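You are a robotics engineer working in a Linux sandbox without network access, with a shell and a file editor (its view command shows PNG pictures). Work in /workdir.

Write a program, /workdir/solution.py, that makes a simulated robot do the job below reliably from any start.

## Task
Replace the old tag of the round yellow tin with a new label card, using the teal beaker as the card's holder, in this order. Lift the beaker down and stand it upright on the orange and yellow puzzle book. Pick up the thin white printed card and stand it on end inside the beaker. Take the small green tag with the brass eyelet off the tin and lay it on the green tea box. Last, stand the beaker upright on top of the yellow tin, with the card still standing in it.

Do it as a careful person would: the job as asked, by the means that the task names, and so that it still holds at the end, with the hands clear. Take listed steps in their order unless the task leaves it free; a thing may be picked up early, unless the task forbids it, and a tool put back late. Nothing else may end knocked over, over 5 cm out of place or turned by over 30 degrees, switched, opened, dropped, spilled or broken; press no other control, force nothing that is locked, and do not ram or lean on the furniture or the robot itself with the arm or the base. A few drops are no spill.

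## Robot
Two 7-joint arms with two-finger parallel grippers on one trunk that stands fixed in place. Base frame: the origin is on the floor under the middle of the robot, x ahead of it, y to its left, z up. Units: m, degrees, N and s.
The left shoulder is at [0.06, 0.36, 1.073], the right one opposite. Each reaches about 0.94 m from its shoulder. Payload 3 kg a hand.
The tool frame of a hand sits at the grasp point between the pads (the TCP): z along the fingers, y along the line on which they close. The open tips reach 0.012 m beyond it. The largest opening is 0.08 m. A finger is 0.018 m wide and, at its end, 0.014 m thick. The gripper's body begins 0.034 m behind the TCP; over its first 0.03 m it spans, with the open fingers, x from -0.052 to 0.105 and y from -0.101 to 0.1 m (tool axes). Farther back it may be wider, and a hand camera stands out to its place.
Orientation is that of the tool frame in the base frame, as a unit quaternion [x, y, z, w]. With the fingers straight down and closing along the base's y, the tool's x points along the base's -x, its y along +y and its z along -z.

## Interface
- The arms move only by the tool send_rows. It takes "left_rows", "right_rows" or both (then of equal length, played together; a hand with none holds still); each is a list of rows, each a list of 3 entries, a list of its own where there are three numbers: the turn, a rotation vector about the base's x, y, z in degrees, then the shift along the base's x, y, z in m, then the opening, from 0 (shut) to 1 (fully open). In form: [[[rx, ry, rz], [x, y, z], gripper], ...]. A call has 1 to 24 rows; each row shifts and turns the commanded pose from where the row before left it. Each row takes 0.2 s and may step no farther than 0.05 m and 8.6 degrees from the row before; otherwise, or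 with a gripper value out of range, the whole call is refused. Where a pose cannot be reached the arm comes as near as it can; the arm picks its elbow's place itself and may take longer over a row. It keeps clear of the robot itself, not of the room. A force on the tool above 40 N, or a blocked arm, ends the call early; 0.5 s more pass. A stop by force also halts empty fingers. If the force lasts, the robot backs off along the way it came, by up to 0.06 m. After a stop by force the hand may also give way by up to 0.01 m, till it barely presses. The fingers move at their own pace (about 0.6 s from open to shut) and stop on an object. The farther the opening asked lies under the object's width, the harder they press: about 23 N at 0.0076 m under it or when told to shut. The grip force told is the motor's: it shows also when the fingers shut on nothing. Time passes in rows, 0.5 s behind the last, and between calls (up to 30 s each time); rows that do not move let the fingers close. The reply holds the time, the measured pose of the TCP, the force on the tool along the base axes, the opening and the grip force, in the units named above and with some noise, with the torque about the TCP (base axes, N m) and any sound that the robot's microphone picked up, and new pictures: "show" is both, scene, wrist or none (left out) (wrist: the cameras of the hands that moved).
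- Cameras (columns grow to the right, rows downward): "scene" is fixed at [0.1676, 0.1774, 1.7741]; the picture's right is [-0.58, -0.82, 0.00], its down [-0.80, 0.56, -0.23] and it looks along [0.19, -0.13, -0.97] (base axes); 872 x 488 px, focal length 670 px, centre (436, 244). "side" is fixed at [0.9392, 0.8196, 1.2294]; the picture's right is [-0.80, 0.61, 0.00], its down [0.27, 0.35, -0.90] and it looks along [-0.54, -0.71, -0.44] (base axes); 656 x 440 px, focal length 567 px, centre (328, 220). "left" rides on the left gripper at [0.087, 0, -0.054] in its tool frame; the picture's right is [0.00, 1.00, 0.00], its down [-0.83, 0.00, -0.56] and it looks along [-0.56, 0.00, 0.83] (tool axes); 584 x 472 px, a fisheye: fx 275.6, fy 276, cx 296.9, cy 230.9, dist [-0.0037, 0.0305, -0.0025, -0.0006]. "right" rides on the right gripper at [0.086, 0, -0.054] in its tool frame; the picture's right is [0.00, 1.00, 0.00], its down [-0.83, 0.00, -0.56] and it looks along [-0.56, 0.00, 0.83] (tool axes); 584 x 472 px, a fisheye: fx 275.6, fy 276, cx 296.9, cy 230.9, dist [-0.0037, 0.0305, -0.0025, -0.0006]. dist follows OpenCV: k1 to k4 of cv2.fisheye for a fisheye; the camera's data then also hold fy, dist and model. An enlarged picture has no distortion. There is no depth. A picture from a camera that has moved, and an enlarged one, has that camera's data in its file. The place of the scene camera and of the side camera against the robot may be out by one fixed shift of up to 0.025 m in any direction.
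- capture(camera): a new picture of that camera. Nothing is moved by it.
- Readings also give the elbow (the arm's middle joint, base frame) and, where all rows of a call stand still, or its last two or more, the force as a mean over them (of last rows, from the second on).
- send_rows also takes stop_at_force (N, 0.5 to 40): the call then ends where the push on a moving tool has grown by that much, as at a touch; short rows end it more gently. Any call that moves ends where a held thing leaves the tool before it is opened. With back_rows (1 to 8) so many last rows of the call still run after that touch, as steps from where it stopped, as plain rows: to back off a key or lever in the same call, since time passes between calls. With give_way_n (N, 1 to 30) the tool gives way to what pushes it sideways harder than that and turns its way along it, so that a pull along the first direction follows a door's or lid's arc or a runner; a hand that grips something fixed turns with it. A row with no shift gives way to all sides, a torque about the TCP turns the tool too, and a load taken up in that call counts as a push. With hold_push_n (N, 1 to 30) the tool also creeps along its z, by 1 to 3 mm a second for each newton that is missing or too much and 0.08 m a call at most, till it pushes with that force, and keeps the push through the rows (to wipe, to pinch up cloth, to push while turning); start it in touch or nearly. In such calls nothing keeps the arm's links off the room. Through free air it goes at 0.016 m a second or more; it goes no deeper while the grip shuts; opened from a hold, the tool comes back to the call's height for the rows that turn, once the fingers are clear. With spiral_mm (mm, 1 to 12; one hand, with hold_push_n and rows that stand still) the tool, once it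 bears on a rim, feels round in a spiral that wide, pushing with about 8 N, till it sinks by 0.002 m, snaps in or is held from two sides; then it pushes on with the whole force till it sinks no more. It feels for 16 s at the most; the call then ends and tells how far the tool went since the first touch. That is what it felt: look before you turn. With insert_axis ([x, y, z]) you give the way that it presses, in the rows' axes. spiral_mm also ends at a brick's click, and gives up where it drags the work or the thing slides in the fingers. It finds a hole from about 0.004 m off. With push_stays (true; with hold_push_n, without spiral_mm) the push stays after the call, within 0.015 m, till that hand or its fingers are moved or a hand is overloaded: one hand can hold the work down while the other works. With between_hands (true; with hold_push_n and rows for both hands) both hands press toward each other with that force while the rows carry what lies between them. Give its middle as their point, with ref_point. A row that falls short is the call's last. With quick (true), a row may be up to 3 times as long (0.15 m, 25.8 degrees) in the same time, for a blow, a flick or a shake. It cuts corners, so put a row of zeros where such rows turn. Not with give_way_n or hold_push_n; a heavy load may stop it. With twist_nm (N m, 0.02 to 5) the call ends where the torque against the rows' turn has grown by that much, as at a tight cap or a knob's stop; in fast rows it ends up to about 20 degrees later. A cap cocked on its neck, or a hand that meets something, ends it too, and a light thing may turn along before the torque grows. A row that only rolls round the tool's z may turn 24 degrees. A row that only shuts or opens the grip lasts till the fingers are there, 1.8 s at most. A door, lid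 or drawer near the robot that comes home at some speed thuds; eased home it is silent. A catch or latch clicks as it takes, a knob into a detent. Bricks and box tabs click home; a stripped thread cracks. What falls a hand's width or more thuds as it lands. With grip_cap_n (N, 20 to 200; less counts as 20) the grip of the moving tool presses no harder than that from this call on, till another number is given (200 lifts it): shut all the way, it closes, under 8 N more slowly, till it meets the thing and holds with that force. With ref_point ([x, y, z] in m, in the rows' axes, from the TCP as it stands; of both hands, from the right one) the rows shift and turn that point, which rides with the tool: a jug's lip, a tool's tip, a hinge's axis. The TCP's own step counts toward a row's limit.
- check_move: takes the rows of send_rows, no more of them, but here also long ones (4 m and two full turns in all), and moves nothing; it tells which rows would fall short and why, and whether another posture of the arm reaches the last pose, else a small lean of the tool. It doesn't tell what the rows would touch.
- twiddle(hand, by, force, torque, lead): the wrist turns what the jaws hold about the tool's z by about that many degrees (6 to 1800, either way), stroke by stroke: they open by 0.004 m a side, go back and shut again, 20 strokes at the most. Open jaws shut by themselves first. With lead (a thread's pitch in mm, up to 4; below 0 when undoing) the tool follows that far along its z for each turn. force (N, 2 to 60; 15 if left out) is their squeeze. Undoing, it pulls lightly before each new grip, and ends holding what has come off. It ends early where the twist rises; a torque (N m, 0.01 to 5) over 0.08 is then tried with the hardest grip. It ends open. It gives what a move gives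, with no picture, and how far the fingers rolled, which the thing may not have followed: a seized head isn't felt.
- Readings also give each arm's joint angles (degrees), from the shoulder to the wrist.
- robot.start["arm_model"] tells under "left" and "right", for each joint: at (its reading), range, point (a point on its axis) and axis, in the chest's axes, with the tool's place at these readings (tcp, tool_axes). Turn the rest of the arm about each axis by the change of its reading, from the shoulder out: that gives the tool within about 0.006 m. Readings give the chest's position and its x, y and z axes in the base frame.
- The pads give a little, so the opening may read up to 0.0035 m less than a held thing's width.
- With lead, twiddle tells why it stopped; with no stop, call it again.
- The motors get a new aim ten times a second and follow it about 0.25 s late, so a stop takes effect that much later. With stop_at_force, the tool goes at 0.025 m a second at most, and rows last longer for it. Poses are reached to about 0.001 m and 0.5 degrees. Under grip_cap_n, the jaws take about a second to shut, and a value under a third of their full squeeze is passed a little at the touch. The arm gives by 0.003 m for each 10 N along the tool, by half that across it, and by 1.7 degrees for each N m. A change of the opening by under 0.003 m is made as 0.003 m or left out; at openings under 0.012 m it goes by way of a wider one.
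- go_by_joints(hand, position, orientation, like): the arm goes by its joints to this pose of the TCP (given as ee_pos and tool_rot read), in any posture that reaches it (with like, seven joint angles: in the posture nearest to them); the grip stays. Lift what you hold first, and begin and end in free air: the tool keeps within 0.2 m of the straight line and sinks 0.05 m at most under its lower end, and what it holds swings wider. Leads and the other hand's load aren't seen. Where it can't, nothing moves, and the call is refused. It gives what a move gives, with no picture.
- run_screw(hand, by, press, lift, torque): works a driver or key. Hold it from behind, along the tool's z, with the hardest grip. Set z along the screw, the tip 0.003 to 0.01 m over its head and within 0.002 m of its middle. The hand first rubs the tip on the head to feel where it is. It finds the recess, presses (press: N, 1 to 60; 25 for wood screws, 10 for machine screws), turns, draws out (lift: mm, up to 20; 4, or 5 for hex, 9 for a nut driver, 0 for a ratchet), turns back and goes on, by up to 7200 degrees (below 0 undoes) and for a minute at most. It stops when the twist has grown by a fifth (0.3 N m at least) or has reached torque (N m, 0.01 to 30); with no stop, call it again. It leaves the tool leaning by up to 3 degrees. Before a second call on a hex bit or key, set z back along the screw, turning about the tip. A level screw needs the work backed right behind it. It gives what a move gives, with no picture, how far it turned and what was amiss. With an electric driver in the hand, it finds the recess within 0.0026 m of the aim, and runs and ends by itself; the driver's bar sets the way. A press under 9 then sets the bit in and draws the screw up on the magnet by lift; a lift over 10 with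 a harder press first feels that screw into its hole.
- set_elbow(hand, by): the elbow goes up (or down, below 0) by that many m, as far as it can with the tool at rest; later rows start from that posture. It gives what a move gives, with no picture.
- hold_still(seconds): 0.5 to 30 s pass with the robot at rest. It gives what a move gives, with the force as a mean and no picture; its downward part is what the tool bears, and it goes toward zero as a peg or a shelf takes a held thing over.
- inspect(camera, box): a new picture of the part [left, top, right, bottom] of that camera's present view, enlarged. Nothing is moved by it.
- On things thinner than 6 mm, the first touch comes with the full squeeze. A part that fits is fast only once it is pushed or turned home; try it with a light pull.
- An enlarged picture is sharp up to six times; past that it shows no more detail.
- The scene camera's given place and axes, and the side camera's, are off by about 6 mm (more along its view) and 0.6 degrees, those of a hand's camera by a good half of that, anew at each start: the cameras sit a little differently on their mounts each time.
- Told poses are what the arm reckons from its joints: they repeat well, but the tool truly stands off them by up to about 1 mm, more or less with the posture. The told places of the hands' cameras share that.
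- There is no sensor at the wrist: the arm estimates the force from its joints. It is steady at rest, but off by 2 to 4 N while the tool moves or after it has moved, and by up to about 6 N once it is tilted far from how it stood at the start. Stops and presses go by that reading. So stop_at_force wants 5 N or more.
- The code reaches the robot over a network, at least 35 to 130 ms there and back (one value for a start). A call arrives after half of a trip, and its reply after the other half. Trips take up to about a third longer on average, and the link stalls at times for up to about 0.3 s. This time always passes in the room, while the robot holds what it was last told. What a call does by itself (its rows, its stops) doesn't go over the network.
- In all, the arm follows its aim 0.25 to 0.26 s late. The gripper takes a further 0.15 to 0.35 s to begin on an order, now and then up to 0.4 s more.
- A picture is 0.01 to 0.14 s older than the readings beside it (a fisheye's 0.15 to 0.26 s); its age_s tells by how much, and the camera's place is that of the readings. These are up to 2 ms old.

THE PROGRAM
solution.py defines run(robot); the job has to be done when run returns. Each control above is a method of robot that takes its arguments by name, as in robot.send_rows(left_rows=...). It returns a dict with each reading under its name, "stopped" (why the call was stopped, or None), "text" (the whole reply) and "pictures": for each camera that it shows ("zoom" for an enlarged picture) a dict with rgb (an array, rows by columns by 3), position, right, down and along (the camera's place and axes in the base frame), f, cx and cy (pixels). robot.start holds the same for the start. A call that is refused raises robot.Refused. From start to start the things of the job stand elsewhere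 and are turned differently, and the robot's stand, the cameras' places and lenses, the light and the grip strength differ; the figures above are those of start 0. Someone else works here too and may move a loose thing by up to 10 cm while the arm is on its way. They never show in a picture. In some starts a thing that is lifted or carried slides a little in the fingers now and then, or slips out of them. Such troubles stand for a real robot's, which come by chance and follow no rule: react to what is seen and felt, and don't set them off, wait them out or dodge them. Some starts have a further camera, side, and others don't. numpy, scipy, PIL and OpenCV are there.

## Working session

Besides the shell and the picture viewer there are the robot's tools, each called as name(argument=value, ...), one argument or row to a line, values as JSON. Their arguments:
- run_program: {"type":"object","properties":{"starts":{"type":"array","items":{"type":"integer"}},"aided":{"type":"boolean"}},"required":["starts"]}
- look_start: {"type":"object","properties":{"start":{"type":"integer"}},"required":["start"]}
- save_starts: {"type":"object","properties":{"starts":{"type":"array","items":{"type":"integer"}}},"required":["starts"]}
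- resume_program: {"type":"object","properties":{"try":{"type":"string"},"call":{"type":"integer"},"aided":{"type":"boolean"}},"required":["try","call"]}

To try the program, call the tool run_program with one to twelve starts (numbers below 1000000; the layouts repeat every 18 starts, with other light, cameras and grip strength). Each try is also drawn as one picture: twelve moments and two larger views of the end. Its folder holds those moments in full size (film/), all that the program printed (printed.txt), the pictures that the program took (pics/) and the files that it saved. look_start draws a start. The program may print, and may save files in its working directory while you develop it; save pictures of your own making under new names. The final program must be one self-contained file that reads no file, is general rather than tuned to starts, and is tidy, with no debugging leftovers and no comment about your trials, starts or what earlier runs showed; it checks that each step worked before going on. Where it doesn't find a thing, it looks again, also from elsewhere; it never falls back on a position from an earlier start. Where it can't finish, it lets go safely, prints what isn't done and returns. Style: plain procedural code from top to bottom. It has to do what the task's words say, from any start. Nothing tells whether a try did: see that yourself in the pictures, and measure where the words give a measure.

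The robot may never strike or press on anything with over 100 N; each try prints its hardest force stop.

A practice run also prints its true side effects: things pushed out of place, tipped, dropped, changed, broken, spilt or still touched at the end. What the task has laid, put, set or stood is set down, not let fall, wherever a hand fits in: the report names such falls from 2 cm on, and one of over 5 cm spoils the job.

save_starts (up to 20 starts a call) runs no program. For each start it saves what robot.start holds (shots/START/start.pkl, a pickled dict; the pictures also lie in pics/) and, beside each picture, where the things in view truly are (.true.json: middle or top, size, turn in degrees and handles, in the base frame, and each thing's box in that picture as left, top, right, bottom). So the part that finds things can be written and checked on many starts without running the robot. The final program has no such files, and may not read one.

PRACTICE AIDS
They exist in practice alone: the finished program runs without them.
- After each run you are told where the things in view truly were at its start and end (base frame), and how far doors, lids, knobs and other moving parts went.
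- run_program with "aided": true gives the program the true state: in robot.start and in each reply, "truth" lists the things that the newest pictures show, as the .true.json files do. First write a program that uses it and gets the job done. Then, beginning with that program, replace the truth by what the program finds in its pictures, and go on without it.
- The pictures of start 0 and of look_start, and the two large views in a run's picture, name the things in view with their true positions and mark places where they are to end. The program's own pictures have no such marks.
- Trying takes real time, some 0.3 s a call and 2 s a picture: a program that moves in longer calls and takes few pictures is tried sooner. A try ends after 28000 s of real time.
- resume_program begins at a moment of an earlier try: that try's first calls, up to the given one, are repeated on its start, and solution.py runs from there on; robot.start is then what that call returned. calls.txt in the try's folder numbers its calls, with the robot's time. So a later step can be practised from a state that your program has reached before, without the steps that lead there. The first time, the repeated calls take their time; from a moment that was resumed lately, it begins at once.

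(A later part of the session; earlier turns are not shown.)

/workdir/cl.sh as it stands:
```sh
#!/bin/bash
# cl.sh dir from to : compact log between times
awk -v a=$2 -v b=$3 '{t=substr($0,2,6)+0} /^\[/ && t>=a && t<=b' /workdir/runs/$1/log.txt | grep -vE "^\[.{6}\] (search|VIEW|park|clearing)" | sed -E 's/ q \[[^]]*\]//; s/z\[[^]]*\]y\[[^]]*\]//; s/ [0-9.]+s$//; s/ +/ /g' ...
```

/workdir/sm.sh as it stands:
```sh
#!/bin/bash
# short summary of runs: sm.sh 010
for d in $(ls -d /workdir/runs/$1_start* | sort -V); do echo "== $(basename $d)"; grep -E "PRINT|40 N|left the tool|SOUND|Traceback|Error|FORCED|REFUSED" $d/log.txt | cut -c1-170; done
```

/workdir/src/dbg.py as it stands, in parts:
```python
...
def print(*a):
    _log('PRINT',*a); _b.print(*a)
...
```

run_program(
  starts=[9,27,45,3,5,12,17,0,1,2,4,14],
  aided=true,
)

```text
start 9: the program ran to its end; ended at 497 s after 236 calls; force stops 0; side effects: none; picture: runs/055_start9/film.png
truly, at the start (base frame, m): picnic beaker middle [0.53, 0.395, 0.755], turned -90.0 degrees; puzzle book middle [0.423, -0.274, 0.634], turned -82.0 degrees; code card middle [0.58, 0.175, 0.76], turned -90.0 degrees; tarp tab with an open eyelet middle [0.795, 0.201, 0.687], turned -90.0 degrees; tea box middle [0.53, 0.395, 0.667], turned -90.0 degrees; mint tin middle [0.795, 0.201, 0.655], turned -90.0 degrees; fan rotor middle [0.871, -0.269, 0.996], turned to 0.0 degrees (shut 0.0, open 360.0); cordless fan middle [0.872, -0.263, 0.867], turned -98.0 degrees; speaker key middle [0.812, -0.015, 0.716], slid to -0.0 (shut 0.0, open 0.003); portable speaker middle [0.812, -0.015, 0.672], turned -98.0 degrees; candles box middle [0.58, 0.175, 0.695], turned -90.0 degrees; snack packet middle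 [0.506, -0.105, 0.64], turned -65.0 degrees
truly, at the end (base frame, m): picnic beaker middle [0.796, 0.203, 0.73], turned -11.0 degrees; puzzle book middle [0.423, -0.274, 0.634], turned -82.0 degrees; code card middle [0.798, 0.21, 0.736], turned 74.0 degrees; tarp tab with an open eyelet middle [0.531, 0.396, 0.712], turned -95.0 degrees; tea box middle [0.53, 0.395, 0.667], turned -90.0 degrees; mint tin middle [0.795, 0.201, 0.655], turned -90.0 degrees
truly, parts that move: fan rotor turns from 0 (shut) to 360 (open) degrees: 0 at the start, 0 to 0 on the way, 0 at the end; speaker key slides from 0 (shut) to 3 (open) mm: -0 at the start, -0 to -0 on the way, -0 at the end; fan speed key slides from 0 (shut) to 3 (open) mm: -0 at the start, -0 to -0 on the way, -0 at the end
Trouble: forced slip

start 27: the program ran to its end; ended at 386 s after 168 calls; force stops 0; side effects: none; picture: runs/055_start27/film.png
truly, at the start (base frame, m): picnic beaker middle [0.53, 0.395, 0.755], turned -90.0 degrees; puzzle book middle [0.423, -0.274, 0.634], turned -82.0 degrees; code card middle [0.58, 0.175, 0.76], turned -90.0 degrees; tarp tab with an open eyelet middle [0.795, 0.201, 0.687], turned -90.0 degrees; tea box middle [0.53, 0.395, 0.667], turned -90.0 degrees; mint tin middle [0.795, 0.201, 0.655], turned -90.0 degrees; fan rotor middle [0.871, -0.269, 0.996], turned to 0.0 degrees (shut 0.0, open 360.0); cordless fan middle [0.872, -0.263, 0.867], turned -98.0 degrees; speaker key middle [0.812, -0.015, 0.716], slid to -0.0 (shut 0.0, open 0.003); candles box middle [0.58, 0.175, 0.695], turned -90.0 degrees
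truly, at the end (base frame, m): picnic beaker middle [0.796, 0.2, 0.73], turned -90.0 degrees; puzzle book middle [0.423, -0.274, 0.634], turned -82.0 degrees; code card middle [0.797, 0.199, 0.746], turned -52.0 degrees; tarp tab with an open eyelet middle [0.533, 0.396, 0.712], turned -90.0 degrees; tea box middle [0.53, 0.395, 0.667], turned -90.0 degrees; mint tin middle [0.795, 0.201, 0.655], turned -90.0 degrees
truly, parts that move: fan rotor turns from 0 (shut) to 360 (open) degrees: 0 at the start, 0 to 0 on the way, 0 at the end; speaker key slides from 0 (shut) to 3 (open) mm: -0 at the start, -0 to -0 on the way, -0 at the end; fan speed key slides from 0 (shut) to 3 (open) mm: -0 at the start, -0 to -0 on the way, -0 at the end
Trouble: forced slip
Trouble: the left hand cannot reach [ 0.422 -0.272  0.861]

start 45: the program ran to its end; ended at 318 s after 143 calls; force stops 0; side effects: none; picture: runs/055_start45/film.png
truly, at the start (base frame, m): picnic beaker middle [0.53, 0.395, 0.755], turned -90.0 degrees; puzzle book middle [0.423, -0.274, 0.634], turned -82.0 degrees; code card middle [0.58, 0.175, 0.76], turned -90.0 degrees; tarp tab with an open eyelet middle [0.795, 0.201, 0.687], turned -90.0 degrees; tea box middle [0.53, 0.395, 0.667], turned -90.0 degrees; mint tin middle [0.795, 0.201, 0.655], turned -90.0 degrees; snack packet middle [0.506, -0.105, 0.64], turned -65.0 degrees; candles box middle [0.58, 0.175, 0.695], turned -90.0 degrees; card box middle [0.344, 0.093, 0.662], turned -115.0 degrees
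truly, at the end (base frame, m): picnic beaker middle [0.797, 0.2, 0.73], turned -107.0 degrees; puzzle book middle [0.423, -0.274, 0.634], turned -82.0 degrees; code card middle [0.798, 0.201, 0.735], turned 56.0 degrees; tarp tab with an open eyelet middle [0.531, 0.396, 0.712], turned 3.0 degrees; tea box middle [0.531, 0.395, 0.667], turned -90.0 degrees; mint tin middle [0.795, 0.201, 0.655], turned -90.0 degrees
truly, parts that move: fan rotor turns from 0 (shut) to 360 (open) degrees: 0 at the start, 0 to 0 on the way, 0 at the end; fan speed key slides from 0 (shut) to 3 (open) mm: -0 at the start, -0 to -0 on the way, -0 at the end; speaker key slides from 0 (shut) to 3 (open) mm: -0 at the start, -0 to -0 on the way, -0 at the end
Trouble: forced slip

start 3: the program ran to its end; ended at 334 s after 142 calls; force stops 0; side effects: none; picture: runs/055_start3/film.png
truly, at the start (base frame, m): picnic beaker middle [0.48, 0.345, 0.755], turned -90.0 degrees; puzzle book middle [0.373, -0.324, 0.634], turned -82.0 degrees; code card middle [0.53, 0.125, 0.76], turned -90.0 degrees; tarp tab with an open eyelet middle [0.745, 0.151, 0.687], turned -90.0 degrees; tea box middle [0.48, 0.345, 0.667], turned -90.0 degrees; mint tin middle [0.745, 0.151, 0.655], turned -90.0 degrees; candles box middle [0.53, 0.125, 0.695], turned -90.0 degrees; snack packet middle [0.456, -0.155, 0.64], turned -65.0 degrees; fan rotor middle [0.821, -0.319, 0.996], turned to 0.0 degrees (shut 0.0, open 360.0); speaker key middle [0.762, -0.065, 0.716], slid to -0.0 (shut 0.0, open 0.003); card box middle [0.294, 0.043, 0.662], turned -115.0 degrees; cordless fan middle [0.822, -0.313, 0.867], turned -98.0 degrees
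truly, at the end (base frame, m): picnic beaker middle [0.746, 0.15, 0.73], turned -108.0 degrees; puzzle book middle [0.373, -0.324, 0.634], turned -82.0 degrees; code card middle [0.744, 0.151, 0.735], turned 154.0 degrees; tarp tab with an open eyelet middle [0.482, 0.346, 0.712], turned -87.0 degrees; tea box middle [0.48, 0.345, 0.667], turned -90.0 degrees; mint tin middle [0.745, 0.151, 0.655], turned -90.0 degrees
truly, parts that move: fan rotor turns from 0 (shut) to 360 (open) degrees: 0 at the start, 0 to 0 on the way, 0 at the end; speaker key slides from 0 (shut) to 3 (open) mm: -0 at the start, -0 to -0 on the way, -0 at the end; fan speed key slides from 0 (shut) to 3 (open) mm: -0 at the start, -0 to -0 on the way, -0 at the end
Trouble: forced slip

start 5: the program ran to its end; ended at 307 s after 138 calls; force stops 0; side effects: none; picture: runs/055_start5/film.png
truly, at the start (base frame, m): picnic beaker middle [0.53, 0.395, 0.755], turned -90.0 degrees; puzzle book middle [0.423, -0.274, 0.634], turned -82.0 degrees; code card middle [0.58, 0.175, 0.76], turned -90.0 degrees; tarp tab with an open eyelet middle [0.795, 0.201, 0.687], turned -90.0 degrees; tea box middle [0.53, 0.395, 0.667], turned -90.0 degrees; mint tin middle [0.795, 0.201, 0.655], turned -90.0 degrees; card box middle [0.344, 0.093, 0.662], turned -115.0 degrees; snack packet middle [0.506, -0.105, 0.64], turned -65.0 degrees
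truly, at the end (base frame, m): picnic beaker middle [0.792, 0.202, 0.73], turned -119.0 degrees; puzzle book middle [0.423, -0.274, 0.634], turned -82.0 degrees; code card middle [0.792, 0.203, 0.735], turned 85.0 degrees; tarp tab with an open eyelet middle [0.532, 0.395, 0.712], turned -90.0 degrees; tea box middle [0.53, 0.395, 0.667], turned -90.0 degrees; mint tin middle [0.795, 0.201, 0.655], turned -90.0 degrees
truly, parts that move: fan rotor turns from 0 (shut) to 360 (open) degrees: 0 at the start, 0 to 0 on the way, 0 at the end; fan speed key slides from 0 (shut) to 3 (open) mm: -0 at the start, -0 to -0 on the way, -0 at the end; speaker key slides from 0 (shut) to 3 (open) mm: -0 at the start, -0 to -0 on the way, -0 at the end
Trouble: forced slip

start 12: the program ran to its end; ended at 312 s after 138 calls; force stops 0; side effects: none; picture: runs/055_start12/film.png
truly, at the start (base frame, m): picnic beaker middle [0.48, 0.345, 0.755], turned -90.0 degrees; puzzle book middle [0.373, -0.324, 0.634], turned -82.0 degrees; code card middle [0.53, 0.125, 0.76], turned -90.0 degrees; tarp tab with an open eyelet middle [0.745, 0.151, 0.687], turned -90.0 degrees; tea box middle [0.48, 0.345, 0.667], turned -90.0 degrees; mint tin middle [0.745, 0.151, 0.655], turned -90.0 degrees
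truly, at the end (base frame, m): picnic beaker middle [0.741, 0.15, 0.73], turned -104.0 degrees; puzzle book middle [0.373, -0.324, 0.634], turned -82.0 degrees; code card middle [0.742, 0.15, 0.735], turned 13.0 degrees; tarp tab with an open eyelet middle [0.481, 0.346, 0.712], turned -91.0 degrees; tea box middle [0.48, 0.345, 0.667], turned -90.0 degrees; mint tin middle [0.745, 0.151, 0.655], turned -90.0 degrees
truly, parts that move: fan rotor turns from 0 (shut) to 360 (open) degrees: 0 at the start, 0 to 0 on the way, 0 at the end; fan speed key slides from 0 (shut) to 3 (open) mm: -0 at the start, -0 to -0 on the way, -0 at the end; speaker key slides from 0 (shut) to 3 (open) mm: -0 at the start, -0 to -0 on the way, -0 at the end
Trouble: forced slip

start 17: the program ran to its end; ended at 325 s after 141 calls; force stops 0; side effects: none; picture: runs/055_start17/film.png
truly, at the start (base frame, m): picnic beaker middle [0.48, 0.345, 0.755], turned -90.0 degrees; puzzle book middle [0.373, -0.324, 0.634], turned -82.0 degrees; code card middle [0.53, 0.125, 0.76], turned -90.0 degrees; tarp tab with an open eyelet middle [0.745, 0.151, 0.687], turned -90.0 degrees; tea box middle [0.48, 0.345, 0.667], turned -90.0 degrees; mint tin middle [0.745, 0.151, 0.655], turned -90.0 degrees; snack packet middle [0.456, -0.155, 0.64], turned -65.0 degrees; candles box middle [0.53, 0.125, 0.695], turned -90.0 degrees; speaker key middle [0.762, -0.066, 0.716], slid to -0.0 (shut 0.0, open 0.003); fan rotor middle [0.821, -0.319, 0.996], turned to 0.0 degrees (shut 0.0, open 360.0); card box middle [0.294, 0.043, 0.662], turned -115.0 degrees; cordless fan middle [0.822, -0.314, 0.867], turned -98.0 degrees; leather handbag middle [0.612, -0.343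, 0.717], turned -140.0 degrees; portable speaker middle [0.762, -0.066, 0.672], turned -98.0 degrees
truly, at the end (base frame, m): picnic beaker middle [0.746, 0.15, 0.73], turned -81.0 degrees; puzzle book middle [0.373, -0.324, 0.634], turned -82.0 degrees; code card middle [0.745, 0.152, 0.735], turned 106.0 degrees; tarp tab with an open eyelet middle [0.481, 0.344, 0.712], turned -93.0 degrees; tea box middle [0.481, 0.345, 0.667], turned -90.0 degrees; mint tin middle [0.745, 0.15, 0.655], turned -90.0 degrees
truly, parts that move: speaker key slides from 0 (shut) to 3 (open) mm: -0 at the start, -0 to -0 on the way, -0 at the end; fan rotor turns from 0 (shut) to 360 (open) degrees: 0 at the start, 0 to 0 on the way, 0 at the end; fan speed key slides from 0 (shut) to 3 (open) mm: -0 at the start, -0 to -0 on the way, -0 at the end
Trouble: forced slip

start 0: the program ran to its end; ended at 308 s after 140 calls; force stops 0; side effects: none; picture: runs/055_start0/film.png
truly, at the start (base frame, m): picnic beaker middle [0.48, 0.445, 0.755], turned -90.0 degrees; puzzle book middle [0.373, -0.224, 0.634], turned -82.0 degrees; code card middle [0.53, 0.225, 0.76], turned -90.0 degrees; tarp tab with an open eyelet middle [0.745, 0.251, 0.687], turned -90.0 degrees; tea box middle [0.48, 0.445, 0.667], turned -90.0 degrees; mint tin middle [0.745, 0.251, 0.655], turned -90.0 degrees; fan rotor middle [0.821, -0.219, 0.996], turned to 0.0 degrees (shut 0.0, open 360.0); cordless fan middle [0.822, -0.214, 0.867], turned -98.0 degrees; speaker key middle [0.762, 0.034, 0.716], slid to -0.0 (shut 0.0, open 0.003)
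truly, at the end (base frame, m): picnic beaker middle [0.747, 0.25, 0.73], turned -118.0 degrees; puzzle book middle [0.373, -0.224, 0.634], turned -82.0 degrees; code card middle [0.748, 0.248, 0.746], turned -99.0 degrees; tarp tab with an open eyelet middle [0.48, 0.445, 0.712], turned 1.0 degrees; tea box middle [0.48, 0.445, 0.667], turned -90.0 degrees; mint tin middle [0.745, 0.251, 0.655], turned -90.0 degrees
truly, parts that move: fan rotor turns from 0 (shut) to 360 (open) degrees: 0 at the start, 0 to 0 on the way, 0 at the end; speaker key slides from 0 (shut) to 3 (open) mm: -0 at the start, -0 to -0 on the way, -0 at the end; fan speed key slides from 0 (shut) to 3 (open) mm: -0 at the start, -0 to -0 on the way, -0 at the end
Trouble: forced slip

start 1: the program ran to its end; ended at 314 s after 139 calls; force stops 0; side effects: none; picture: runs/055_start1/film.png
truly, at the start (base frame, m): picnic beaker middle [0.48, 0.345, 0.755], turned -90.0 degrees; puzzle book middle [0.373, -0.324, 0.634], turned -82.0 degrees; code card middle [0.53, 0.125, 0.76], turned -90.0 degrees; tarp tab with an open eyelet middle [0.745, 0.151, 0.687], turned -90.0 degrees; tea box middle [0.48, 0.345, 0.667], turned -90.0 degrees; mint tin middle [0.745, 0.151, 0.655], turned -90.0 degrees; speaker key middle [0.762, -0.065, 0.716], slid to -0.0 (shut 0.0, open 0.003); fan rotor middle [0.821, -0.319, 0.996], turned to 0.0 degrees (shut 0.0, open 360.0); candles box middle [0.53, 0.125, 0.695], turned -90.0 degrees; cordless fan middle [0.822, -0.313, 0.867], turned -98.0 degrees; portable speaker middle [0.762, -0.065, 0.672], turned -98.0 degrees; snack packet middle [0.456, -0.155, 0.64], turned -65.0 degrees; low bamboo table middle [0.58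, 0.045, 0.316], turned -90.0 degrees; fan speed key middle [0.764, -0.26, 0.667], slid to -0.0 (shut 0.0, open 0.003)
truly, at the end (base frame, m): picnic beaker middle [0.741, 0.151, 0.73], turned -103.0 degrees; puzzle book middle [0.373, -0.324, 0.634], turned -82.0 degrees; code card middle [0.741, 0.15, 0.735], turned -124.0 degrees; tarp tab with an open eyelet middle [0.481, 0.345, 0.712], turned -90.0 degrees; tea box middle [0.48, 0.345, 0.667], turned -90.0 degrees; mint tin middle [0.745, 0.151, 0.655], turned -90.0 degrees
truly, parts that move: speaker key slides from 0 (shut) to 3 (open) mm: -0 at the start, -0 to -0 on the way, -0 at the end; fan rotor turns from 0 (shut) to 360 (open) degrees: 0 at the start, 0 to 0 on the way, 0 at the end; fan speed key slides from 0 (shut) to 3 (open) mm: -0 at the start, -0 to -0 on the way, -0 at the end
Trouble: forced slip

start 2: the program ran to its end; ended at 935 s after 403 calls; force stops 6, the hardest at 40 N; side effects: none; picture: runs/055_start2/film.png
truly, at the start (base frame, m): picnic beaker middle [0.48, 0.345, 0.755], turned -90.0 degrees; puzzle book middle [0.373, -0.324, 0.634], turned -82.0 degrees; code card middle [0.53, 0.125, 0.76], turned -90.0 degrees; tarp tab with an open eyelet middle [0.745, 0.151, 0.687], turned -90.0 degrees; tea box middle [0.48, 0.345, 0.667], turned -90.0 degrees; mint tin middle [0.745, 0.151, 0.655], turned -90.0 degrees; fan rotor middle [0.821, -0.319, 0.996], turned to 0.0 degrees (shut 0.0, open 360.0); cordless fan middle [0.822, -0.314, 0.867], turned -98.0 degrees; speaker key middle [0.762, -0.066, 0.716], slid to -0.0 (shut 0.0, open 0.003); candles box middle [0.53, 0.125, 0.695], turned -90.0 degrees
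truly, at the end (base frame, m): picnic beaker middle [0.746, 0.15, 0.73], turned -134.0 degrees; puzzle book middle [0.36, -0.302, 0.634], turned -89.0 degrees; code card middle [0.747, 0.151, 0.735], turned -120.0 degrees; tarp tab with an open eyelet middle [0.48, 0.346, 0.712], turned -90.0 degrees; tea box middle [0.48, 0.345, 0.667], turned -90.0 degrees; mint tin middle [0.745, 0.151, 0.655], turned -90.0 degrees
truly, parts that move: fan rotor turns from 0 (shut) to 360 (open) degrees: 0 at the start, 0 to 0 on the way, 0 at the end; speaker key slides from 0 (shut) to 3 (open) mm: -0 at the start, -0 to -0 on the way, -0 at the end; fan speed key slides from 0 (shut) to 3 (open) mm: -0 at the start, -0 to -0 on the way, -0 at the end
Trouble: forced slip
Trouble: the card is not to be seen in the beaker
Trouble: the beaker had to be put in the open first

start 4: the program ran to its end; ended at 307 s after 139 calls; force stops 0; side effects: none; picture: runs/055_start4/film.png
truly, at the start (base frame, m): picnic beaker middle [0.48, 0.345, 0.755], turned -90.0 degrees; puzzle book middle [0.373, -0.324, 0.634], turned -82.0 degrees; code card middle [0.53, 0.125, 0.76], turned -90.0 degrees; tarp tab with an open eyelet middle [0.745, 0.151, 0.687], turned -90.0 degrees; tea box middle [0.48, 0.345, 0.667], turned -90.0 degrees; mint tin middle [0.745, 0.151, 0.655], turned -90.0 degrees; candles box middle [0.53, 0.125, 0.695], turned -90.0 degrees; fan rotor middle [0.821, -0.319, 0.996], turned to 0.0 degrees (shut 0.0, open 360.0)
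truly, at the end (base frame, m): picnic beaker middle [0.747, 0.151, 0.73], turned -93.0 degrees; puzzle book middle [0.373, -0.324, 0.634], turned -82.0 degrees; code card middle [0.747, 0.152, 0.747], turned 84.0 degrees; tarp tab with an open eyelet middle [0.482, 0.344, 0.712], turned -90.0 degrees; tea box middle [0.48, 0.345, 0.667], turned -90.0 degrees; mint tin middle [0.745, 0.151, 0.655], turned -90.0 degrees
truly, parts that move: fan rotor turns from 0 (shut) to 360 (open) degrees: 0 at the start, 0 to 0 on the way, 0 at the end; speaker key slides from 0 (shut) to 3 (open) mm: -0 at the start, -0 to -0 on the way, -0 at the end; fan speed key slides from 0 (shut) to 3 (open) mm: -0 at the start, -0 to -0 on the way, -0 at the end
Trouble: forced slip

start 14: the program ran to its end; ended at 306 s after 138 calls; force stops 0; side effects: none; picture: runs/055_start14/film.png
truly, at the start (base frame, m): picnic beaker middle [0.48, 0.345, 0.755], turned -90.0 degrees; puzzle book middle [0.373, -0.324, 0.634], turned -82.0 degrees; code card middle [0.53, 0.125, 0.76], turned -90.0 degrees; tarp tab with an open eyelet middle [0.745, 0.151, 0.687], turned -90.0 degrees; tea box middle [0.48, 0.345, 0.667], turned -90.0 degrees; mint tin middle [0.745, 0.151, 0.655], turned -90.0 degrees; speaker key middle [0.762, -0.066, 0.716], slid to -0.0 (shut 0.0, open 0.003); candles box middle [0.53, 0.125, 0.695], turned -90.0 degrees; fan rotor middle [0.821, -0.319, 0.996], turned to 0.0 degrees (shut 0.0, open 360.0); cordless fan middle [0.822, -0.314, 0.867], turned -98.0 degrees; portable speaker middle [0.762, -0.066, 0.672], turned -98.0 degrees; snack packet middle [0.456, -0.155, 0.64], turned -65.0 degrees
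truly, at the end (base frame, m): picnic beaker middle [0.745, 0.15, 0.73], turned -109.0 degrees; puzzle book middle [0.373, -0.324, 0.634], turned -82.0 degrees; code card middle [0.745, 0.15, 0.735], turned -130.0 degrees; tarp tab with an open eyelet middle [0.481, 0.346, 0.712], turned -88.0 degrees; tea box middle [0.48, 0.345, 0.667], turned -90.0 degrees; mint tin middle [0.745, 0.151, 0.655], turned -90.0 degrees
truly, parts that move: speaker key slides from 0 (shut) to 3 (open) mm: -0 at the start, -0 to -0 on the way, -0 at the end; fan rotor turns from 0 (shut) to 360 (open) degrees: 0 at the start, 0 to 0 on the way, 0 at the end; fan speed key slides from 0 (shut) to 3 (open) mm: -0 at the start, -0 to -0 on the way, -0 at the end
Trouble: forced slip
```

```bash
cd /workdir; ./sm.sh 055; grep -h "beaker_has_slid" runs/055_start*/log.txt | sed -E 's/ +/ /g' | cut -c1-160
```

```text
== 055_start0
[ 209.2] FORCED drop {'what': ('beaker', 2, 0, 0.05), 'share': 0.4136297002031164, 'way': 82.89461703051725} at [ 0.434 -0.176  0.75 ]
[ 209.2] PRINT Trouble: forced slip
== 055_start1
[ 213.2] FORCED drop {'what': ('beaker', 2, 0, 0.05), 'share': 0.28838430698312423, 'way': 98.6255542069857} at [ 0.434 -0.277  0.751]
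[ 213.2] PRINT Trouble: forced slip
== 055_start2
[ 131.5] SOUND heard: thud
[ 133.4] FORCED drop {'what': ('card', 1, 0), 'share': 0.8552111591796756, 'way': 357.84077478510653} at [ 0.364 -0.296  0.823]
[ 133.4] PRINT Trouble: forced slip
[ 190.1] PRINT Trouble: the card is not to be seen in the beaker
[ 264.3] PRINT Trouble: the beaker had to be put in the open first
[ 394.4] STOP call 151 stopped in row 6 (right hand): the force on the tool passed its limit at 40 N (the readings are from after the
[ 417.0] STOP call 161 stopped in row 4 (right hand): the force on the tool passed its limit at 40 N (the readings are from after the
[ 439.0] STOP call 170 stopped in row 8 (right hand): the force on the tool passed its limit at 40 N (the readings are from after the
[ 462.1] STOP call 179 stopped in row 8 (right hand): the force on the tool passed its limit at 40 N (the readings are from after the
[ 486.9] STOP call 190 stopped in row 11 (right hand): the force on the tool passed its limit at 40 N (the readings are from after th
[ 511.1] STOP call 200 stopped in row 14 (right hand): the force on the tool passed its limit at 40 N (the readings are from after th
== 055_start3
[ 223.3] SOUND heard: thud
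[ 225.2] FORCED drop {'what': ('beaker', 2, 45, 0.25), 'share': 0.6344897511449125, 'way': 184.1013556675102} at [ 0.53  -0.191  0.802]
[ 225.2] PRINT Trouble: forced slip
== 055_start4
[  69.2] SOUND heard: thud
[  71.0] FORCED drop {'what': ('beaker', 1, 45, 0.3), 'share': 0.3286628463808683, 'way': 337.19100706879203} at [0.442 0.098 0.81 ]
[  71.0] PRINT Trouble: forced slip
== 055_start5
[ 211.8] FORCED drop {'what': ('beaker', 2, 0, 0.05), 'share': 0.3575618992777184, 'way': 11.358964223872015} at [ 0.484 -0.228  0.75 ]
[ 211.8] PRINT Trouble: forced slip
== 055_start9
[ 216.4] FORCED drop {'what': ('beaker', 2, 35, 0.15), 'share': 0.14609083103028234, 'way': 190.75412839827644} at [ 0.523 -0.192  0.79 ]
[ 216.4] PRINT Trouble: forced slip
== 055_start12
[ 213.2] FORCED drop {'what': ('beaker', 2, 0, 0.05), 'share': 0.5327653432610101, 'way': 90.51582826773738} at [ 0.435 -0.278  0.752]
[ 213.2] PRINT Trouble: forced slip
== 055_start14
[ 209.2] FORCED drop {'what': ('beaker', 2, 0, 0.05), 'share': 0.44129405539083943, 'way': 204.1814801963345} at [ 0.436 -0.278  0.751]
[ 209.2] PRINT Trouble: forced slip
== 055_start17
[  72.1] SOUND heard: thud
[  73.9] FORCED drop {'what': ('beaker', 1, 45, 0.3), 'share': 0.5135209714320655, 'way': 306.64736521937886} at [0.44  0.098 0.808]
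[  73.9] PRINT Trouble: forced slip
== 055_start27
[  71.1] FORCED drop {'what': ('beaker', 1, 45, 0.3), 'share': 0.20928954707585012, 'way': 5.53588612047033} at [0.488 0.146 0.797]
[  71.1] PRINT Trouble: forced slip
[ 151.3] PRINT Trouble: the left hand cannot reach [ 0.422 -0.272  0.861]
== 055_start45
[ 218.3] FORCED drop {'what': ('beaker', 2, 35, 0.15), 'share': 0.5972628115424226, 'way': 66.7342016724797} at [ 0.525 -0.195  0.789]
[ 218.3] PRINT Trouble: forced slip
[ 73.6] beaker_has_slid . book -> False [ 0.3705 -0.223 0.7392] yaw -74.3 lean 0.3 s 0.00 TRUE err [-1.5 1. 1.2] true tilt 0 0.1s
[ 275.4] beaker_has_slid . tin -> False [0.7409 0.2489 0.7799] yaw 46.8 lean 0.4 s 0.00 TRUE err [-1.1 0.9 -0.1] true tilt 1 0.1s
[ 73.8] beaker_has_slid . book -> False [ 0.3736 -0.3254 0.7377] yaw -61.7 lean 0.4 s 0.00 TRUE err [-0.4 0.6 0.7] true tilt 0 0.5s
[ 283.2] beaker_has_slid . tin -> False [0.7446 0.1518 0.7789] yaw 43.0 lean 0.6 s 0.00 TRUE err [ 0.6 0.8 -1.1] true tilt 3 0.1s
[ 73.4] beaker_has_slid . book -> False [ 0.3733 -0.3245 0.7387] yaw -62.9 lean 0.3 s 0.00 TRUE err [-0.7 1.5 0.7] true tilt 0 0.1s
[ 279.8] beaker_has_slid . tin -> False [0.744 0.1498 0.7805] yaw 41.1 lean 0.3 s 0.00 TRUE err [1. 0.8 0.5] true tilt 2 0.1s
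[ 73.9] beaker_has_slid . book -> False [ 0.3711 -0.3252 0.7382] yaw -67.4 lean 0.2 s 0.00 TRUE err [0.1 1.8 1.2] true tilt 0 0.1s
[ 276.8] beaker_has_slid . tin -> False [0.743 0.1499 0.7806] yaw 44.6 lean 0.2 s 0.00 TRUE err [-0. 0.9 0.6] true tilt 1 0.1s
[ 138.6] beaker_has_slid . book -> False [ 0.3722 -0.3256 0.7384] yaw -37.9 lean 0.2 s 0.00 TRUE err [0.2 0.4 0.4] true tilt 1 0.1s
[ 294.8] beaker_has_slid . tin -> False [0.7432 0.1495 0.78 ] yaw 47.5 lean 0.1 s 0.00 TRUE err [-0.8 1.5 0. ] true tilt 0 0.1s
[ 74.6] beaker_has_slid . book -> False [ 0.3709 -0.3254 0.7397] yaw -63.5 lean 0.1 s 0.00 TRUE err [-0.1 0.6 0.7] true tilt 0 0.8s
[ 751.0] beaker_has_slid . book -> False [ 0.3708 -0.3256 0.7395] yaw -64.6 lean 0.5 s 0.00 TRUE err [-0.2 0.4 0.5] true tilt 1 0.1s
[ 754.1] beaker_has_slid . book -> False [ 0.3608 -0.3028 0.7392] yaw -64.6 lean 0.2 s 0.00 TRUE err [-0.2 0.2 0.2] true tilt 0 0.1s
[ 901.4] beaker_has_slid . tin -> False [0.7422 0.1477 0.781 ] yaw 20.2 lean 0.1 s 0.00 TRUE err [0.2 0.7 1. ] true tilt 0 0.1s
[ 141.6] beaker_has_slid . book -> False [ 0.4215 -0.2757 0.739 ] yaw -41.1 lean 0.2 s 0.00 TRUE err [-1.5 2.3 0. ] true tilt 1 0.1s
[ 215.3] beaker_has_slid . book -> False [ 0.4205 -0.2755 0.7384] yaw 7.1 lean 0.1 s 0.00 TRUE err [-0.5 1.5 0.4] true tilt 0 0.1s
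[ 355.0] beaker_has_slid . tin -> False [0.7911 0.1986 0.7808] yaw 41.6 lean 0.1 s 0.00 TRUE err [-1.9 1.6 -0.2] true tilt 0 0.1s
[ 76.6] beaker_has_slid . book -> False [ 0.3717 -0.3242 0.7391] yaw -63.3 lean 0.3 s 0.00 TRUE err [0.7 1.8 0.1] true tilt 0 0.1s
[ 300.2] beaker_has_slid . tin -> False [0.7428 0.1515 0.7796] yaw 33.1 lean 0.3 s 0.00 TRUE err [-1.2 1.5 -0.4] true tilt 1 0.2s
[ 133.9] beaker_has_slid . book -> False [ 0.372 -0.3249 0.7392] yaw -39.5 lean 0.1 s 0.00 TRUE err [1. 0.1 1.2] true tilt 1 0.1s
[ 278.0] beaker_has_slid . tin -> False [0.7434 0.1501 0.7804] yaw 45.4 lean 0.2 s 0.00 TRUE err [-0.6 0.1 1.4] true tilt 0 0.3s
[ 73.5] beaker_has_slid . book -> False [ 0.4215 -0.2738 0.7381] yaw -63.2 lean 0.2 s 0.00 TRUE err [-1.5 -0.8 10.1] true tilt 1 0.1s
[ 286.8] beaker_has_slid . tin -> False [0.7916 0.1998 0.7796] yaw 38.1 lean 0.1 s 0.00 TRUE err [-0.4 -0.2 -0.4] true tilt 0 0.1s
[ 72.9] beaker_has_slid . book -> False [ 0.4254 -0.2747 0.7386] yaw -64.1 lean 0.2 s 0.00 TRUE err [-1.6 -0.7 0.6] true tilt 0 0.1s
[ 277.6] beaker_has_slid . tin -> False [0.7954 0.2002 0.7803] yaw 46.5 lean 0.2 s 0.00 TRUE err [ 1.4 -0.8 -0.7] true tilt 3 0.2s
[ 73.3] beaker_has_slid . book -> False [ 0.4243 -0.2738 0.7374] yaw -60.9 lean 0.1 s 0.00 TRUE err [-0.7 1.2 1.4] true tilt 0 0.1s
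[ 460.3] beaker_has_slid . tin -> False [0.7939 0.2021 0.7802] yaw 1.0 lean 0.1 s 0.00 TRUE err [-1.1 -0.9 1.2] true tilt 1 0.1s
```

```bash
cd /workdir && ./cl.sh 055_start2 130 700 170 | grep -E "STOP|PRINT|slide|survey|locate card|FORCED" | grep -v "touch l" | cut -c1-210 | head -70
```

```text
[ 133.4] FORCED drop {'what': ('card', 1, 0), 'share': 0.8552111591796756, 'way': 357.84077478510653} at [ 0.364 -0.296 0.823]
[ 133.4] PRINT Trouble: forced slip
[ 158.3] survey 1 -> None table 0.6309 book [ 0.371 -0.325 0.6354] yaw -82.0 lean 0.0 s 0.69 | tin [0.7424 0.1483 0.6559] yaw 0.2 lean 0.0 s 0.67 | tea box [0.4783 0.3438
[ 190.1] PRINT Trouble: the card is not to be seen in the beaker
[ 215.8] survey 2 -> None table 0.6309 book [ 0.3708 -0.3251 0.6354] yaw -82.0 lean 0.0 s 0.71 | tin [0.7422 0.1476 0.6559] yaw -0.4 lean 0.0 s 0.68 | tea box [0.4784 0.3
[ 264.3] PRINT Trouble: the beaker had to be put in the open first
[ 287.5] survey 3 -> None table 0.6309 book [ 0.3707 -0.3251 0.6354] yaw -82.1 lean 0.0 s 0.79 | tin [0.7426 0.1486 0.6559] yaw -1.8 lean 0.0 s 0.67 | tea box [0.4781 0.3
[ 308.4] locate card . -> True [ 0.3857 -0.316 0.6376] yaw 120.4 lean 0.0 s 0.98 TRUE err [-0.3 0. -0.4]
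[ 320.7] STOP call 120 stopped in row 18 (right hand): touch 
[ 332.5] slide right card . -> None 
[ 335.8] locate card . -> True [ 0.31 -0.2406 0.6378] yaw 118.8 lean 0.0 s 0.99 TRUE err [-1. -0.6 -0.2]
[ 343.0] STOP call 130 stopped in row 18 (right hand): touch 
[ 353.3] slide right card . -> None 
[ 356.2] locate card . -> False [ 0.3103 -0.1951 0.635 ] yaw 118.1 lean 0.0 s 0.98 TRUE err [-0.7 -1.1 -0. ]
[ 363.7] STOP call 139 stopped in row 17 (right hand): touch 
[ 375.0] slide right card . -> None 
[ 378.3] locate card . -> False [ 0.311 -0.1528 0.63 ] yaw 116.4 lean 0.0 s 1.00 TRUE err [ 0. -0.8 0. ]
[ 388.1] STOP call 149 stopped in row 19 (right hand): touch 
[ 394.4] STOP call 151 stopped in row 6 (right hand): the force on the tool passed its limit at 40 N (the readings are from after the
[ 397.2] slide right card . -> None 
[ 401.5] locate card . -> True [ 0.3114 -0.1325 0.6297] yaw 114.2 lean 0.0 s 0.99 TRUE err [-0.6 -0.5 -0.3]
[ 410.8] STOP call 159 stopped in row 19 (right hand): touch 
[ 417.0] STOP call 161 stopped in row 4 (right hand): the force on the tool passed its limit at 40 N (the readings are from after the
[ 419.3] slide right card . -> None 
[ 423.7] locate card . -> True [ 0.3111 -0.1237 0.6299] yaw 114.0 lean 0.0 s 0.98 TRUE err [ 0.1 -0.7 -0.1]
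[ 432.6] STOP call 168 stopped in row 19 (right hand): touch 
[ 439.0] STOP call 170 stopped in row 8 (right hand): the force on the tool passed its limit at 40 N (the readings are from after the
[ 442.1] slide right card . -> None 
[ 446.2] locate card . -> True [ 0.311 -0.0952 0.6298] yaw 112.8 lean 0.0 s 1.00 TRUE err [-1. -1.2 -0.2]
[ 455.9] STOP call 177 stopped in row 18 (right hand): touch 
[ 462.1] STOP call 179 stopped in row 8 (right hand): the force on the tool passed its limit at 40 N (the readings are from after the
[ 465.3] slide right card . -> None 
[ 470.9] locate card . -> True [ 0.3154 -0.0716 0.6299] yaw 111.2 lean 0.0 s 0.99 TRUE err [-0.6 -1.6 -0.1]
[ 480.7] STOP call 188 stopped in row 18 (right hand): touch 
[ 486.9] STOP call 190 stopped in row 11 (right hand): the force on the tool passed its limit at 40 N (the readings are from after th
[ 490.7] slide right card . -> None 
[ 495.5] locate card . -> True [ 0.3394 -0.0465 0.63 ] yaw 111.4 lean 0.0 s 0.99 TRUE err [-0.6 -0.5 0. ]
[ 504.9] STOP call 198 stopped in row 18 (right hand): touch 
[ 511.1] STOP call 200 stopped in row 14 (right hand): the force on the tool passed its limit at 40 N (the readings are from after th
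[ 515.6] slide right card . -> None 
[ 527.6] locate card . -> False [ 0.3721 -0.0134 0.6302] yaw 111.0 lean 0.0 s 1.00 TRUE err [0.1 0.6 0.2]
[ 550.3] slide left card . -> None 
[ 557.7] locate card . -> True [0.4294 0.0444 0.6301] yaw 114.1 lean 0.0 s 0.98 TRUE err [0.4 0.4 0.1]
[ 577.8] slide left card . -> None 
[ 581.9] locate card . -> True [0.4311 0.1182 0.6302] yaw 111.0 lean 0.0 s 1.00 TRUE err [0.1 0.2 0.2]
[ 602.5] slide left card . -> None 
[ 605.2] locate card . -> True [0.3651 0.1931 0.6302] yaw 109.1 lean 0.0 s 1.00 TRUE err [0.1 0.1 0.2]
[ 625.4] slide left card . -> None 
[ 629.1] locate card . -> True [0.3274 0.2659 0.6301] yaw 104.3 lean 0.0 s 0.99 TRUE err [ 0.4 -0.1 0.1]
[ 647.4] slide left card . -> None 
[ 650.8] locate card . -> True [0.3278 0.3363 0.6304] yaw 105.4 lean 0.0 s 1.00 TRUE err [-0.2 0.3 0.4]
[ 669.5] slide left card . -> None 
[ 672.9] locate card . 0.6309375888847379 -> False [0.3298 0.3929 0.6309] yaw 106.0 lean 0.0 s 1.00 TRUE err [-0.2 -0.1 0.9]
[ 689.0] slide left card . -> None 
[ 692.0] locate card . 0.6309375888847379 -> False [0.3308 0.4713 0.6309] yaw 95.6 lean 0.0 s 1.00 TRUE err [-0.2 0.3 0.9]
```

```bash
cd /workdir && awk '{t=substr($0,2,6)+0} t>=300 && t<=445' runs/055_start2/log.txt | grep -vE "search|VIEW|park|clearing|check" | sed -E 's/ +/ /g' | cut -c1-230 | head -70; echo; ./cl.sh 055_start27 138 156 200
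```

```text
[ 307.1] move right [ 0.4139 -0.3122 0.7887] z[ 0. 0. -1.]y[-0.13 0.99 0. ] -> False at [ 0.4147 -0.3129 0.7882] q [-23, 13, 22, 160, -33, 9, 24] F [1.6, -0.2, 0.8] o 0.0795 3.1s
[ 307.1] travel right [ 0.4139 -0.3122 0.7887] z[ 0. 0. -1.]y[-0.13 0.99 0. ] -> None at [ 0.4147 -0.3129 0.7882] q [-23, 13, 22, 160, -33, 9, 24] F [1.6, -0.2, 0.8] o 0.0795 56.0s
[ 308.4] locate card . -> True [ 0.3857 -0.316 0.6376] yaw 120.4 lean 0.0 s 0.98 TRUE err [-0.3 0. -0.4] 0.2s
[ 308.4] first_reachable . card -> plan right cost 0.99 15.1s
[ 315.2] set_grip right 0 -> 0.0 5.2s
[ 316.3] move right [ 0.4146 -0.3129 0.8399] -> False at [ 0.4139 -0.3132 0.8393] q [-37, -1, 46, 164, 4, 17, -3] F [2.8, 1.5, 0.3] o 0.0 3.7s
[ 320.7] move right [ 0.3857 -0.316 0.6826] z[ 0. 0. -1.]y[-0.93 0.38 0. ] -> False at [ 0.3861 -0.3168 0.6828] q [15, 37, -15, 155, -40, -14, -25] F [0.5, 1.6, 0.6] o 0.0 5.2s
[ 320.7] travel right [ 0.3857 -0.316 0.6826] z[ 0. 0. -1.]y[-0.93 0.38 0. ] -> None at [ 0.3861 -0.3168 0.6828] q [15, 37, -15, 155, -40, -14, -25] F [0.5, 1.6, 0.6] o 0.0 16.6s
[ 320.7] STOP call 120 stopped in row 18 (right hand): touch 
[ 324.9] move right [ 0.3857 -0.316 0.6396] z[ 0. 0. -1.]y[-0.93 0.38 0. ] {'step': 0.002, 'feel': 6} -> True at [ 0.3867 -0.3165 0.651 ] q [17, 44, -16, 152, -38, -18, -26] F [2.1, 0.5, 1.7] o 0.0 14.0s
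[ 332.5] move right [ 0.3067 -0.2374 0.7008] -> False at [ 0.3065 -0.2366 0.6981] q [38, 34, -15, 166, -24, -21, -20] F [3.0, 1.1, 1.5] o 0.0 4.4s
[ 332.5] slide right card . -> None 66.4s
[ 334.5] travel right [ 0.3325 -0.2234 0.7876] z[ 0. 0. -1.]y[-0.45 0.89 0. ] -> None at [ 0.3326 -0.2233 0.7884] q [20, 7, 3, 171, -11, 2, 8] F [1.9, 0.0, -0.8] o 0.0 6.2s
[ 335.8] locate card . -> True [ 0.31 -0.2406 0.6378] yaw 118.8 lean 0.0 s 0.99 TRUE err [-1. -0.6 -0.2] 0.1s
[ 335.8] first_reachable . card -> plan right cost 1.55 12.0s
[ 340.9] set_grip right 0 -> 0.0 2.8s
[ 343.0] move right [ 0.31 -0.2406 0.6828] z[ 0. 0. -1.]y[-0.18 0.98 0. ] -> False at [ 0.3102 -0.2406 0.6824] q [28, 37, -3, 165, -5, -22, 19] F [2.9, 0.9, 1.5] o 0.0 2.7s
[ 343.0] travel right [ 0.31 -0.2406 0.6828] z[ 0. 0. -1.]y[-0.18 0.98 0. ] -> None at [ 0.3102 -0.2406 0.6824] q [28, 37, -3, 165, -5, -22, 19] F [2.9, 0.9, 1.5] o 0.0 6.6s
[ 343.0] STOP call 130 stopped in row 18 (right hand): touch 
[ 347.3] move right [ 0.31 -0.2406 0.6398] z[ 0. 0. -1.]y[-0.18 0.98 0. ] {'step': 0.002, 'feel': 6} -> True at [ 0.3101 -0.241 0.6511] q [28, 45, -3, 161, -5, -26, 20] F [2.0, 1.0, -1.0] o 0.0 14.1s
[ 353.3] move right [ 0.3101 -0.1603 0.6988] -> False at [ 0.3098 -0.1603 0.6976] q [38, 32, 2, 161, 4, -13, 25] F [0.7, 0.3, -0.4] o 0.0 3.4s
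[ 353.3] slide right card . -> None 46.3s
[ 355.0] travel right [ 0.3334 -0.1412 0.7878] z[ 0. 0. -1.]y[-0.62 0.78 0. ] -> None at [ 0.3333 -0.1418 0.7885] q [34, 10, 3, 163, -8, 7, 6] F [1.7, -2.3, 2.2] o 0.0 5.4s
[ 356.2] locate card . -> False [ 0.3103 -0.1951 0.635 ] yaw 118.1 lean 0.0 s 0.98 TRUE err [-0.7 -1.1 -0. ] 0.1s
[ 356.2] first_reachable . card -> plan right cost 2.03 12.8s
[ 361.6] set_grip right 0 -> 0.0 2.7s
[ 363.7] travel right [ 0.3112 -0.2264 0.68 ] z[ 0. 0. -1.]y[-0.06 1. 0. ] -> None at [ 0.3111 -0.2261 0.6791] q [27, 37, 1, 164, 1, -21, 23] F [1.2, 0.1, 1.8] o 0.0 6.5s
[ 363.7] STOP call 139 stopped in row 17 (right hand): touch 
[ 367.8] move right [ 0.3112 -0.2264 0.637 ] z[ 0. 0. -1.]y[-0.06 1. 0. ] {'step': 0.002, 'feel': 6} -> True at [ 0.3115 -0.2254 0.651 ] q [27, 44, 1, 160, 2, -24, 23] F [1.2, -0.1, 1.1] o 0.0 12.3s
[ 367.8] STOP call 140 stopped in row 2 (right hand): touch l
[ 368.9] move right [ 0.3112 -0.2264 0.637 ] z[ 0. 0. -1.]y[-0.06 1. 0. ] {'step': 0.002, 'feel': 6} -> True at [ 0.3115 -0.2253 0.651 ] q [27, 44, 1, 160, 2, -24, 23] F [1.6, -0.7, 1.6] o 0.0 4.5s
[ 375.0] move right [ 0.3116 -0.1451 0.6984] -> False at [ 0.3115 -0.1456 0.6984] q [39, 32, 4, 159, 11, -11, 28] F [0.6, 0.9, 0.0] o 0.0 3.0s
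[ 375.0] slide right card . -> None 45.1s
[ 377.1] travel right [ 0.3317 -0.0939 0.785 ] z[ 0. 0. -1.]y[-0.7 0.71 0. ] -> None at [ 0.3316 -0.0939 0.7852] q [42, 14, 1, 158, -5, 8, 4] F [1.5, 0.5, 0.1] o 0.0 6.0s
[ 378.3] locate card . -> False [ 0.311 -0.1528 0.63 ] yaw 116.4 lean 0.0 s 1.00 TRUE err [ 0. -0.8 0. ] 0.2s
[ 378.3] first_reachable . card -> plan right cost 3.61 14.8s
[ 384.8] set_grip right 0 -> 0.0 2.8s
[ 388.1] travel right [ 0.2985 -0.1591 0.675 ] z[ 0. 0. -1.]y[0.58 0.81 0. ] -> None at [ 0.2985 -0.1584 0.6749] q [32, 39, 13, 158, 27, -18, 52] F [0.8, 1.4, 0.4] o 0.0 8.8s
[ 388.1] STOP call 149 stopped in row 19 (right hand): touch 
[ 392.5] move right [ 0.2985 -0.1591 0.632 ] z[ 0. 0. -1.]y[0.58 0.81 0. ] {'step': 0.002, 'feel': 6} -> True at [ 0.2992 -0.1584 0.643 ] q [32, 46, 12, 154, 25, -22, 52] F [1.8, 0.8, 0.3] o 0.0 13.8s
[ 394.4] STOP call 151 stopped in row 6 (right hand): the force on the tool passed its limit at 40 N (the readings are from after the
[ 397.2] move right [ 0.2987 -0.1311 0.6931] -> False at [ 0.2988 -0.1316 0.693 ] q [39, 34, 12, 157, 31, -13, 53] F [0.8, 0.8, -0.6] o 0.0 4.1s
[ 397.2] slide right card . -> None 40.6s
[ 400.2] travel right [ 0.3324 -0.1051 0.78 ] z[ 0. 0. -1.]y[-0.68 0.73 0. ] -> None at [ 0.3323 -0.104 0.781 ] q [42, 14, 1, 159, -3, 7, 2] F [1.0, -0.5, 1.2] o 0.0 8.5s
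[ 401.5] locate card . -> True [ 0.3114 -0.1325 0.6297] yaw 114.2 lean 0.0 s 0.99 TRUE err [-0.6 -0.5 -0.3] 0.1s
[ 401.5] first_reachable . card -> plan right cost 3.44 12.4s
[ 406.9] set_grip right 0 -> 0.0 3.0s
[ 410.8] move right [ 0.2986 -0.1383 0.6747] z[ 0. 0. -1.]y[-0.89 -0.46 0. ] -> False at [ 0.2989 -0.1388 0.6753] q [50, 39, -14, 155, -35, -16, -44] F [2.0, 0.7, 1.2] o 0.0 2.8s
[ 410.8] travel right [ 0.2986 -0.1383 0.6747] z[ 0. 0. -1.]y[-0.89 -0.46 0. ] -> None at [ 0.2989 -0.1388 0.6753] q [50, 39, -14, 155, -35, -16, -44] F [2.0, 0.7, 1.2] o 0.0 11.9s
[ 410.8] STOP call 159 stopped in row 19 (right hand): touch 
[ 415.2] move right [ 0.2986 -0.1383 0.6317] z[ 0. 0. -1.]y[-0.89 -0.46 0. ] {'step': 0.002, 'feel': 6} -> True at [ 0.299 -0.138 0.6431] q [52, 46, -15, 152, -33, -20, -44] F [-0.4, -0.1, 0.8] o 0.0 13.8s
[ 417.0] STOP call 161 stopped in row 4 (right hand): the force on the tool passed its limit at 40 N (the readings are from after the
[ 419.3] move right [ 0.2992 -0.1285 0.6929] -> False at [ 0.2986 -0.1282 0.6931] q [50, 34, -12, 156, -36, -12, -43] F [0.9, 0.9, 0.6] o 0.0 4.0s
[ 419.3] slide right card . -> None 42.7s
[ 422.4] travel right [ 0.3334 -0.1023 0.7797] z[ 0. 0. -1.]y[-0.69 0.73 0. ] -> None at [ 0.3338 -0.1012 0.7797] q [41, 15, 2, 158, -3, 7, 2] F [1.1, -0.4, -0.4] o 0.0 8.4s
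[ 423.7] locate card . -> True [ 0.3111 -0.1237 0.6299] yaw 114.0 lean 0.0 s 0.98 TRUE err [ 0.1 -0.7 -0.1] 0.2s
[ 423.7] first_reachable . card -> plan right cost 3.60 13.2s
[ 429.5] set_grip right 0 -> 0.0 2.2s
[ 432.6] travel right [ 0.2983 -0.1294 0.6749] z[ 0. 0. -1.]y[-0.88 -0.47 0. ] -> None at [ 0.2993 -0.1308 0.6748] q [51, 39, -14, 154, -36, -15, -43] F [1.1, 1.1, 1.6] o 0.0 8.2s
[ 432.6] STOP call 168 stopped in row 19 (right hand): touch 
[ 437.1] move right [ 0.2983 -0.1294 0.6319] z[ 0. 0. -1.]y[-0.88 -0.47 0. ] {'step': 0.002, 'feel': 6} -> True at [ 0.299 -0.1287 0.6428] q [53, 46, -14, 151, -34, -18, -43] F [0.8, 1.5, 2.9] o 0.0 12.9s
[ 439.0] STOP call 170 stopped in row 8 (right hand): the force on the tool passed its limit at 40 N (the readings are from after the
[ 442.1] move right [ 0.2991 -0.0898 0.693 ] -> False at [ 0.2998 -0.0902 0.6931] q [49, 34, -8, 152, -35, -7, -41] F [1.9, 0.7, -0.5] o 0.0 4.0s
[ 442.1] slide right card . -> None 39.8s
[ 445.0] travel right [ 0.3315 -0.0628 0.7799] z[ 0. 0. -1.]y[-0.74 0.67 0. ] -> None at [ 0.332 -0.0625 0.7798] q [44, 17, 2, 154, -3, 9, 2] F [2.0, -0.2, 0.5] o 0.0 8.2s

[ 140.5] travel left [ 0.4209 -0.2739 0.772 ] -> None at [ 0.4216 -0.2747 0.7718] F [-1.2, 0.2, -0.3] o 0.0673
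[ 141.6] beaker_has_slid . book -> False [ 0.4215 -0.2757 0.739 ] yaw -41.1 lean 0.2 s 0.00 TRUE err [-1.5 2.3 0. ] true tilt 1
[ 141.6] locate book . -> True [ 0.4222 -0.2732 0.6337] yaw -82.1 lean 0.0 s 0.95 TRUE err [-0.8 0.8 -0.3]
[ 143.4] move left [ 0.4224 -0.2719 0.76 ] {'step': 0.012} -> False at [ 0.422 -0.272 0.76 ] F [-1.1, -1.4, -0.1] o 0.0673
[ 143.4] STOP call 51 stopped in row 21 (left hand): touch l
[ 148.2] move left [ 0.4224 -0.2719 0.711 ] {'step': 0.002, 'feel': 6} -> True at [ 0.4221 -0.2721 0.7212] F [-1.8, -0.6, 1.1] o 0.0673
[ 148.2] set_down left [ 0.4224 -0.2719 0.721 ] -> True 
[ 149.2] set_grip left 0.08 -> 0.0799 
[ 149.2] let_go 0.08 -> None 
[ 151.3] PRINT Trouble: the left hand cannot reach [ 0.422 -0.272 0.861]
[ 152.1] set_grip left 0.08 -> 0.0799 
```

```bash
cd /workdir && sed -n 147,153p runs/055_start2/calls.txt; cat > solution.py <<'EOF'
import numpy as np
def run(robot):
    def show(tag, r):
        print(tag, r['right_ee_pos'], 'F', r['right_wrist_force'], 'M', r['right_moment'], r['right_joint angles'], r['stopped'])
    show('start', robot.start)
    r = robot.send_rows(right_rows=[[[0,0,0],[0,0,0],0]]*6, hold_push_n=8); show('pushed', r)
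    for k in range(5):
        r = robot.send_rows(right_rows=[[[0,0,0],[0,0.007,0],0]]*2); show(k, r)
        if r['stopped']:
            print(r['text'][:900]); break
    r = robot.send_rows(right_rows=[[[0,0,0],[0,0,0],0]], show='both')
EOF
```

```text
147 384.8 s send_rows
148 388.1 s send_rows
149 392.5 s send_rows
150 394.4 s send_rows
151 396.1 s send_rows
152 397.2 s send_rows
153 400.2 s send_rows
```

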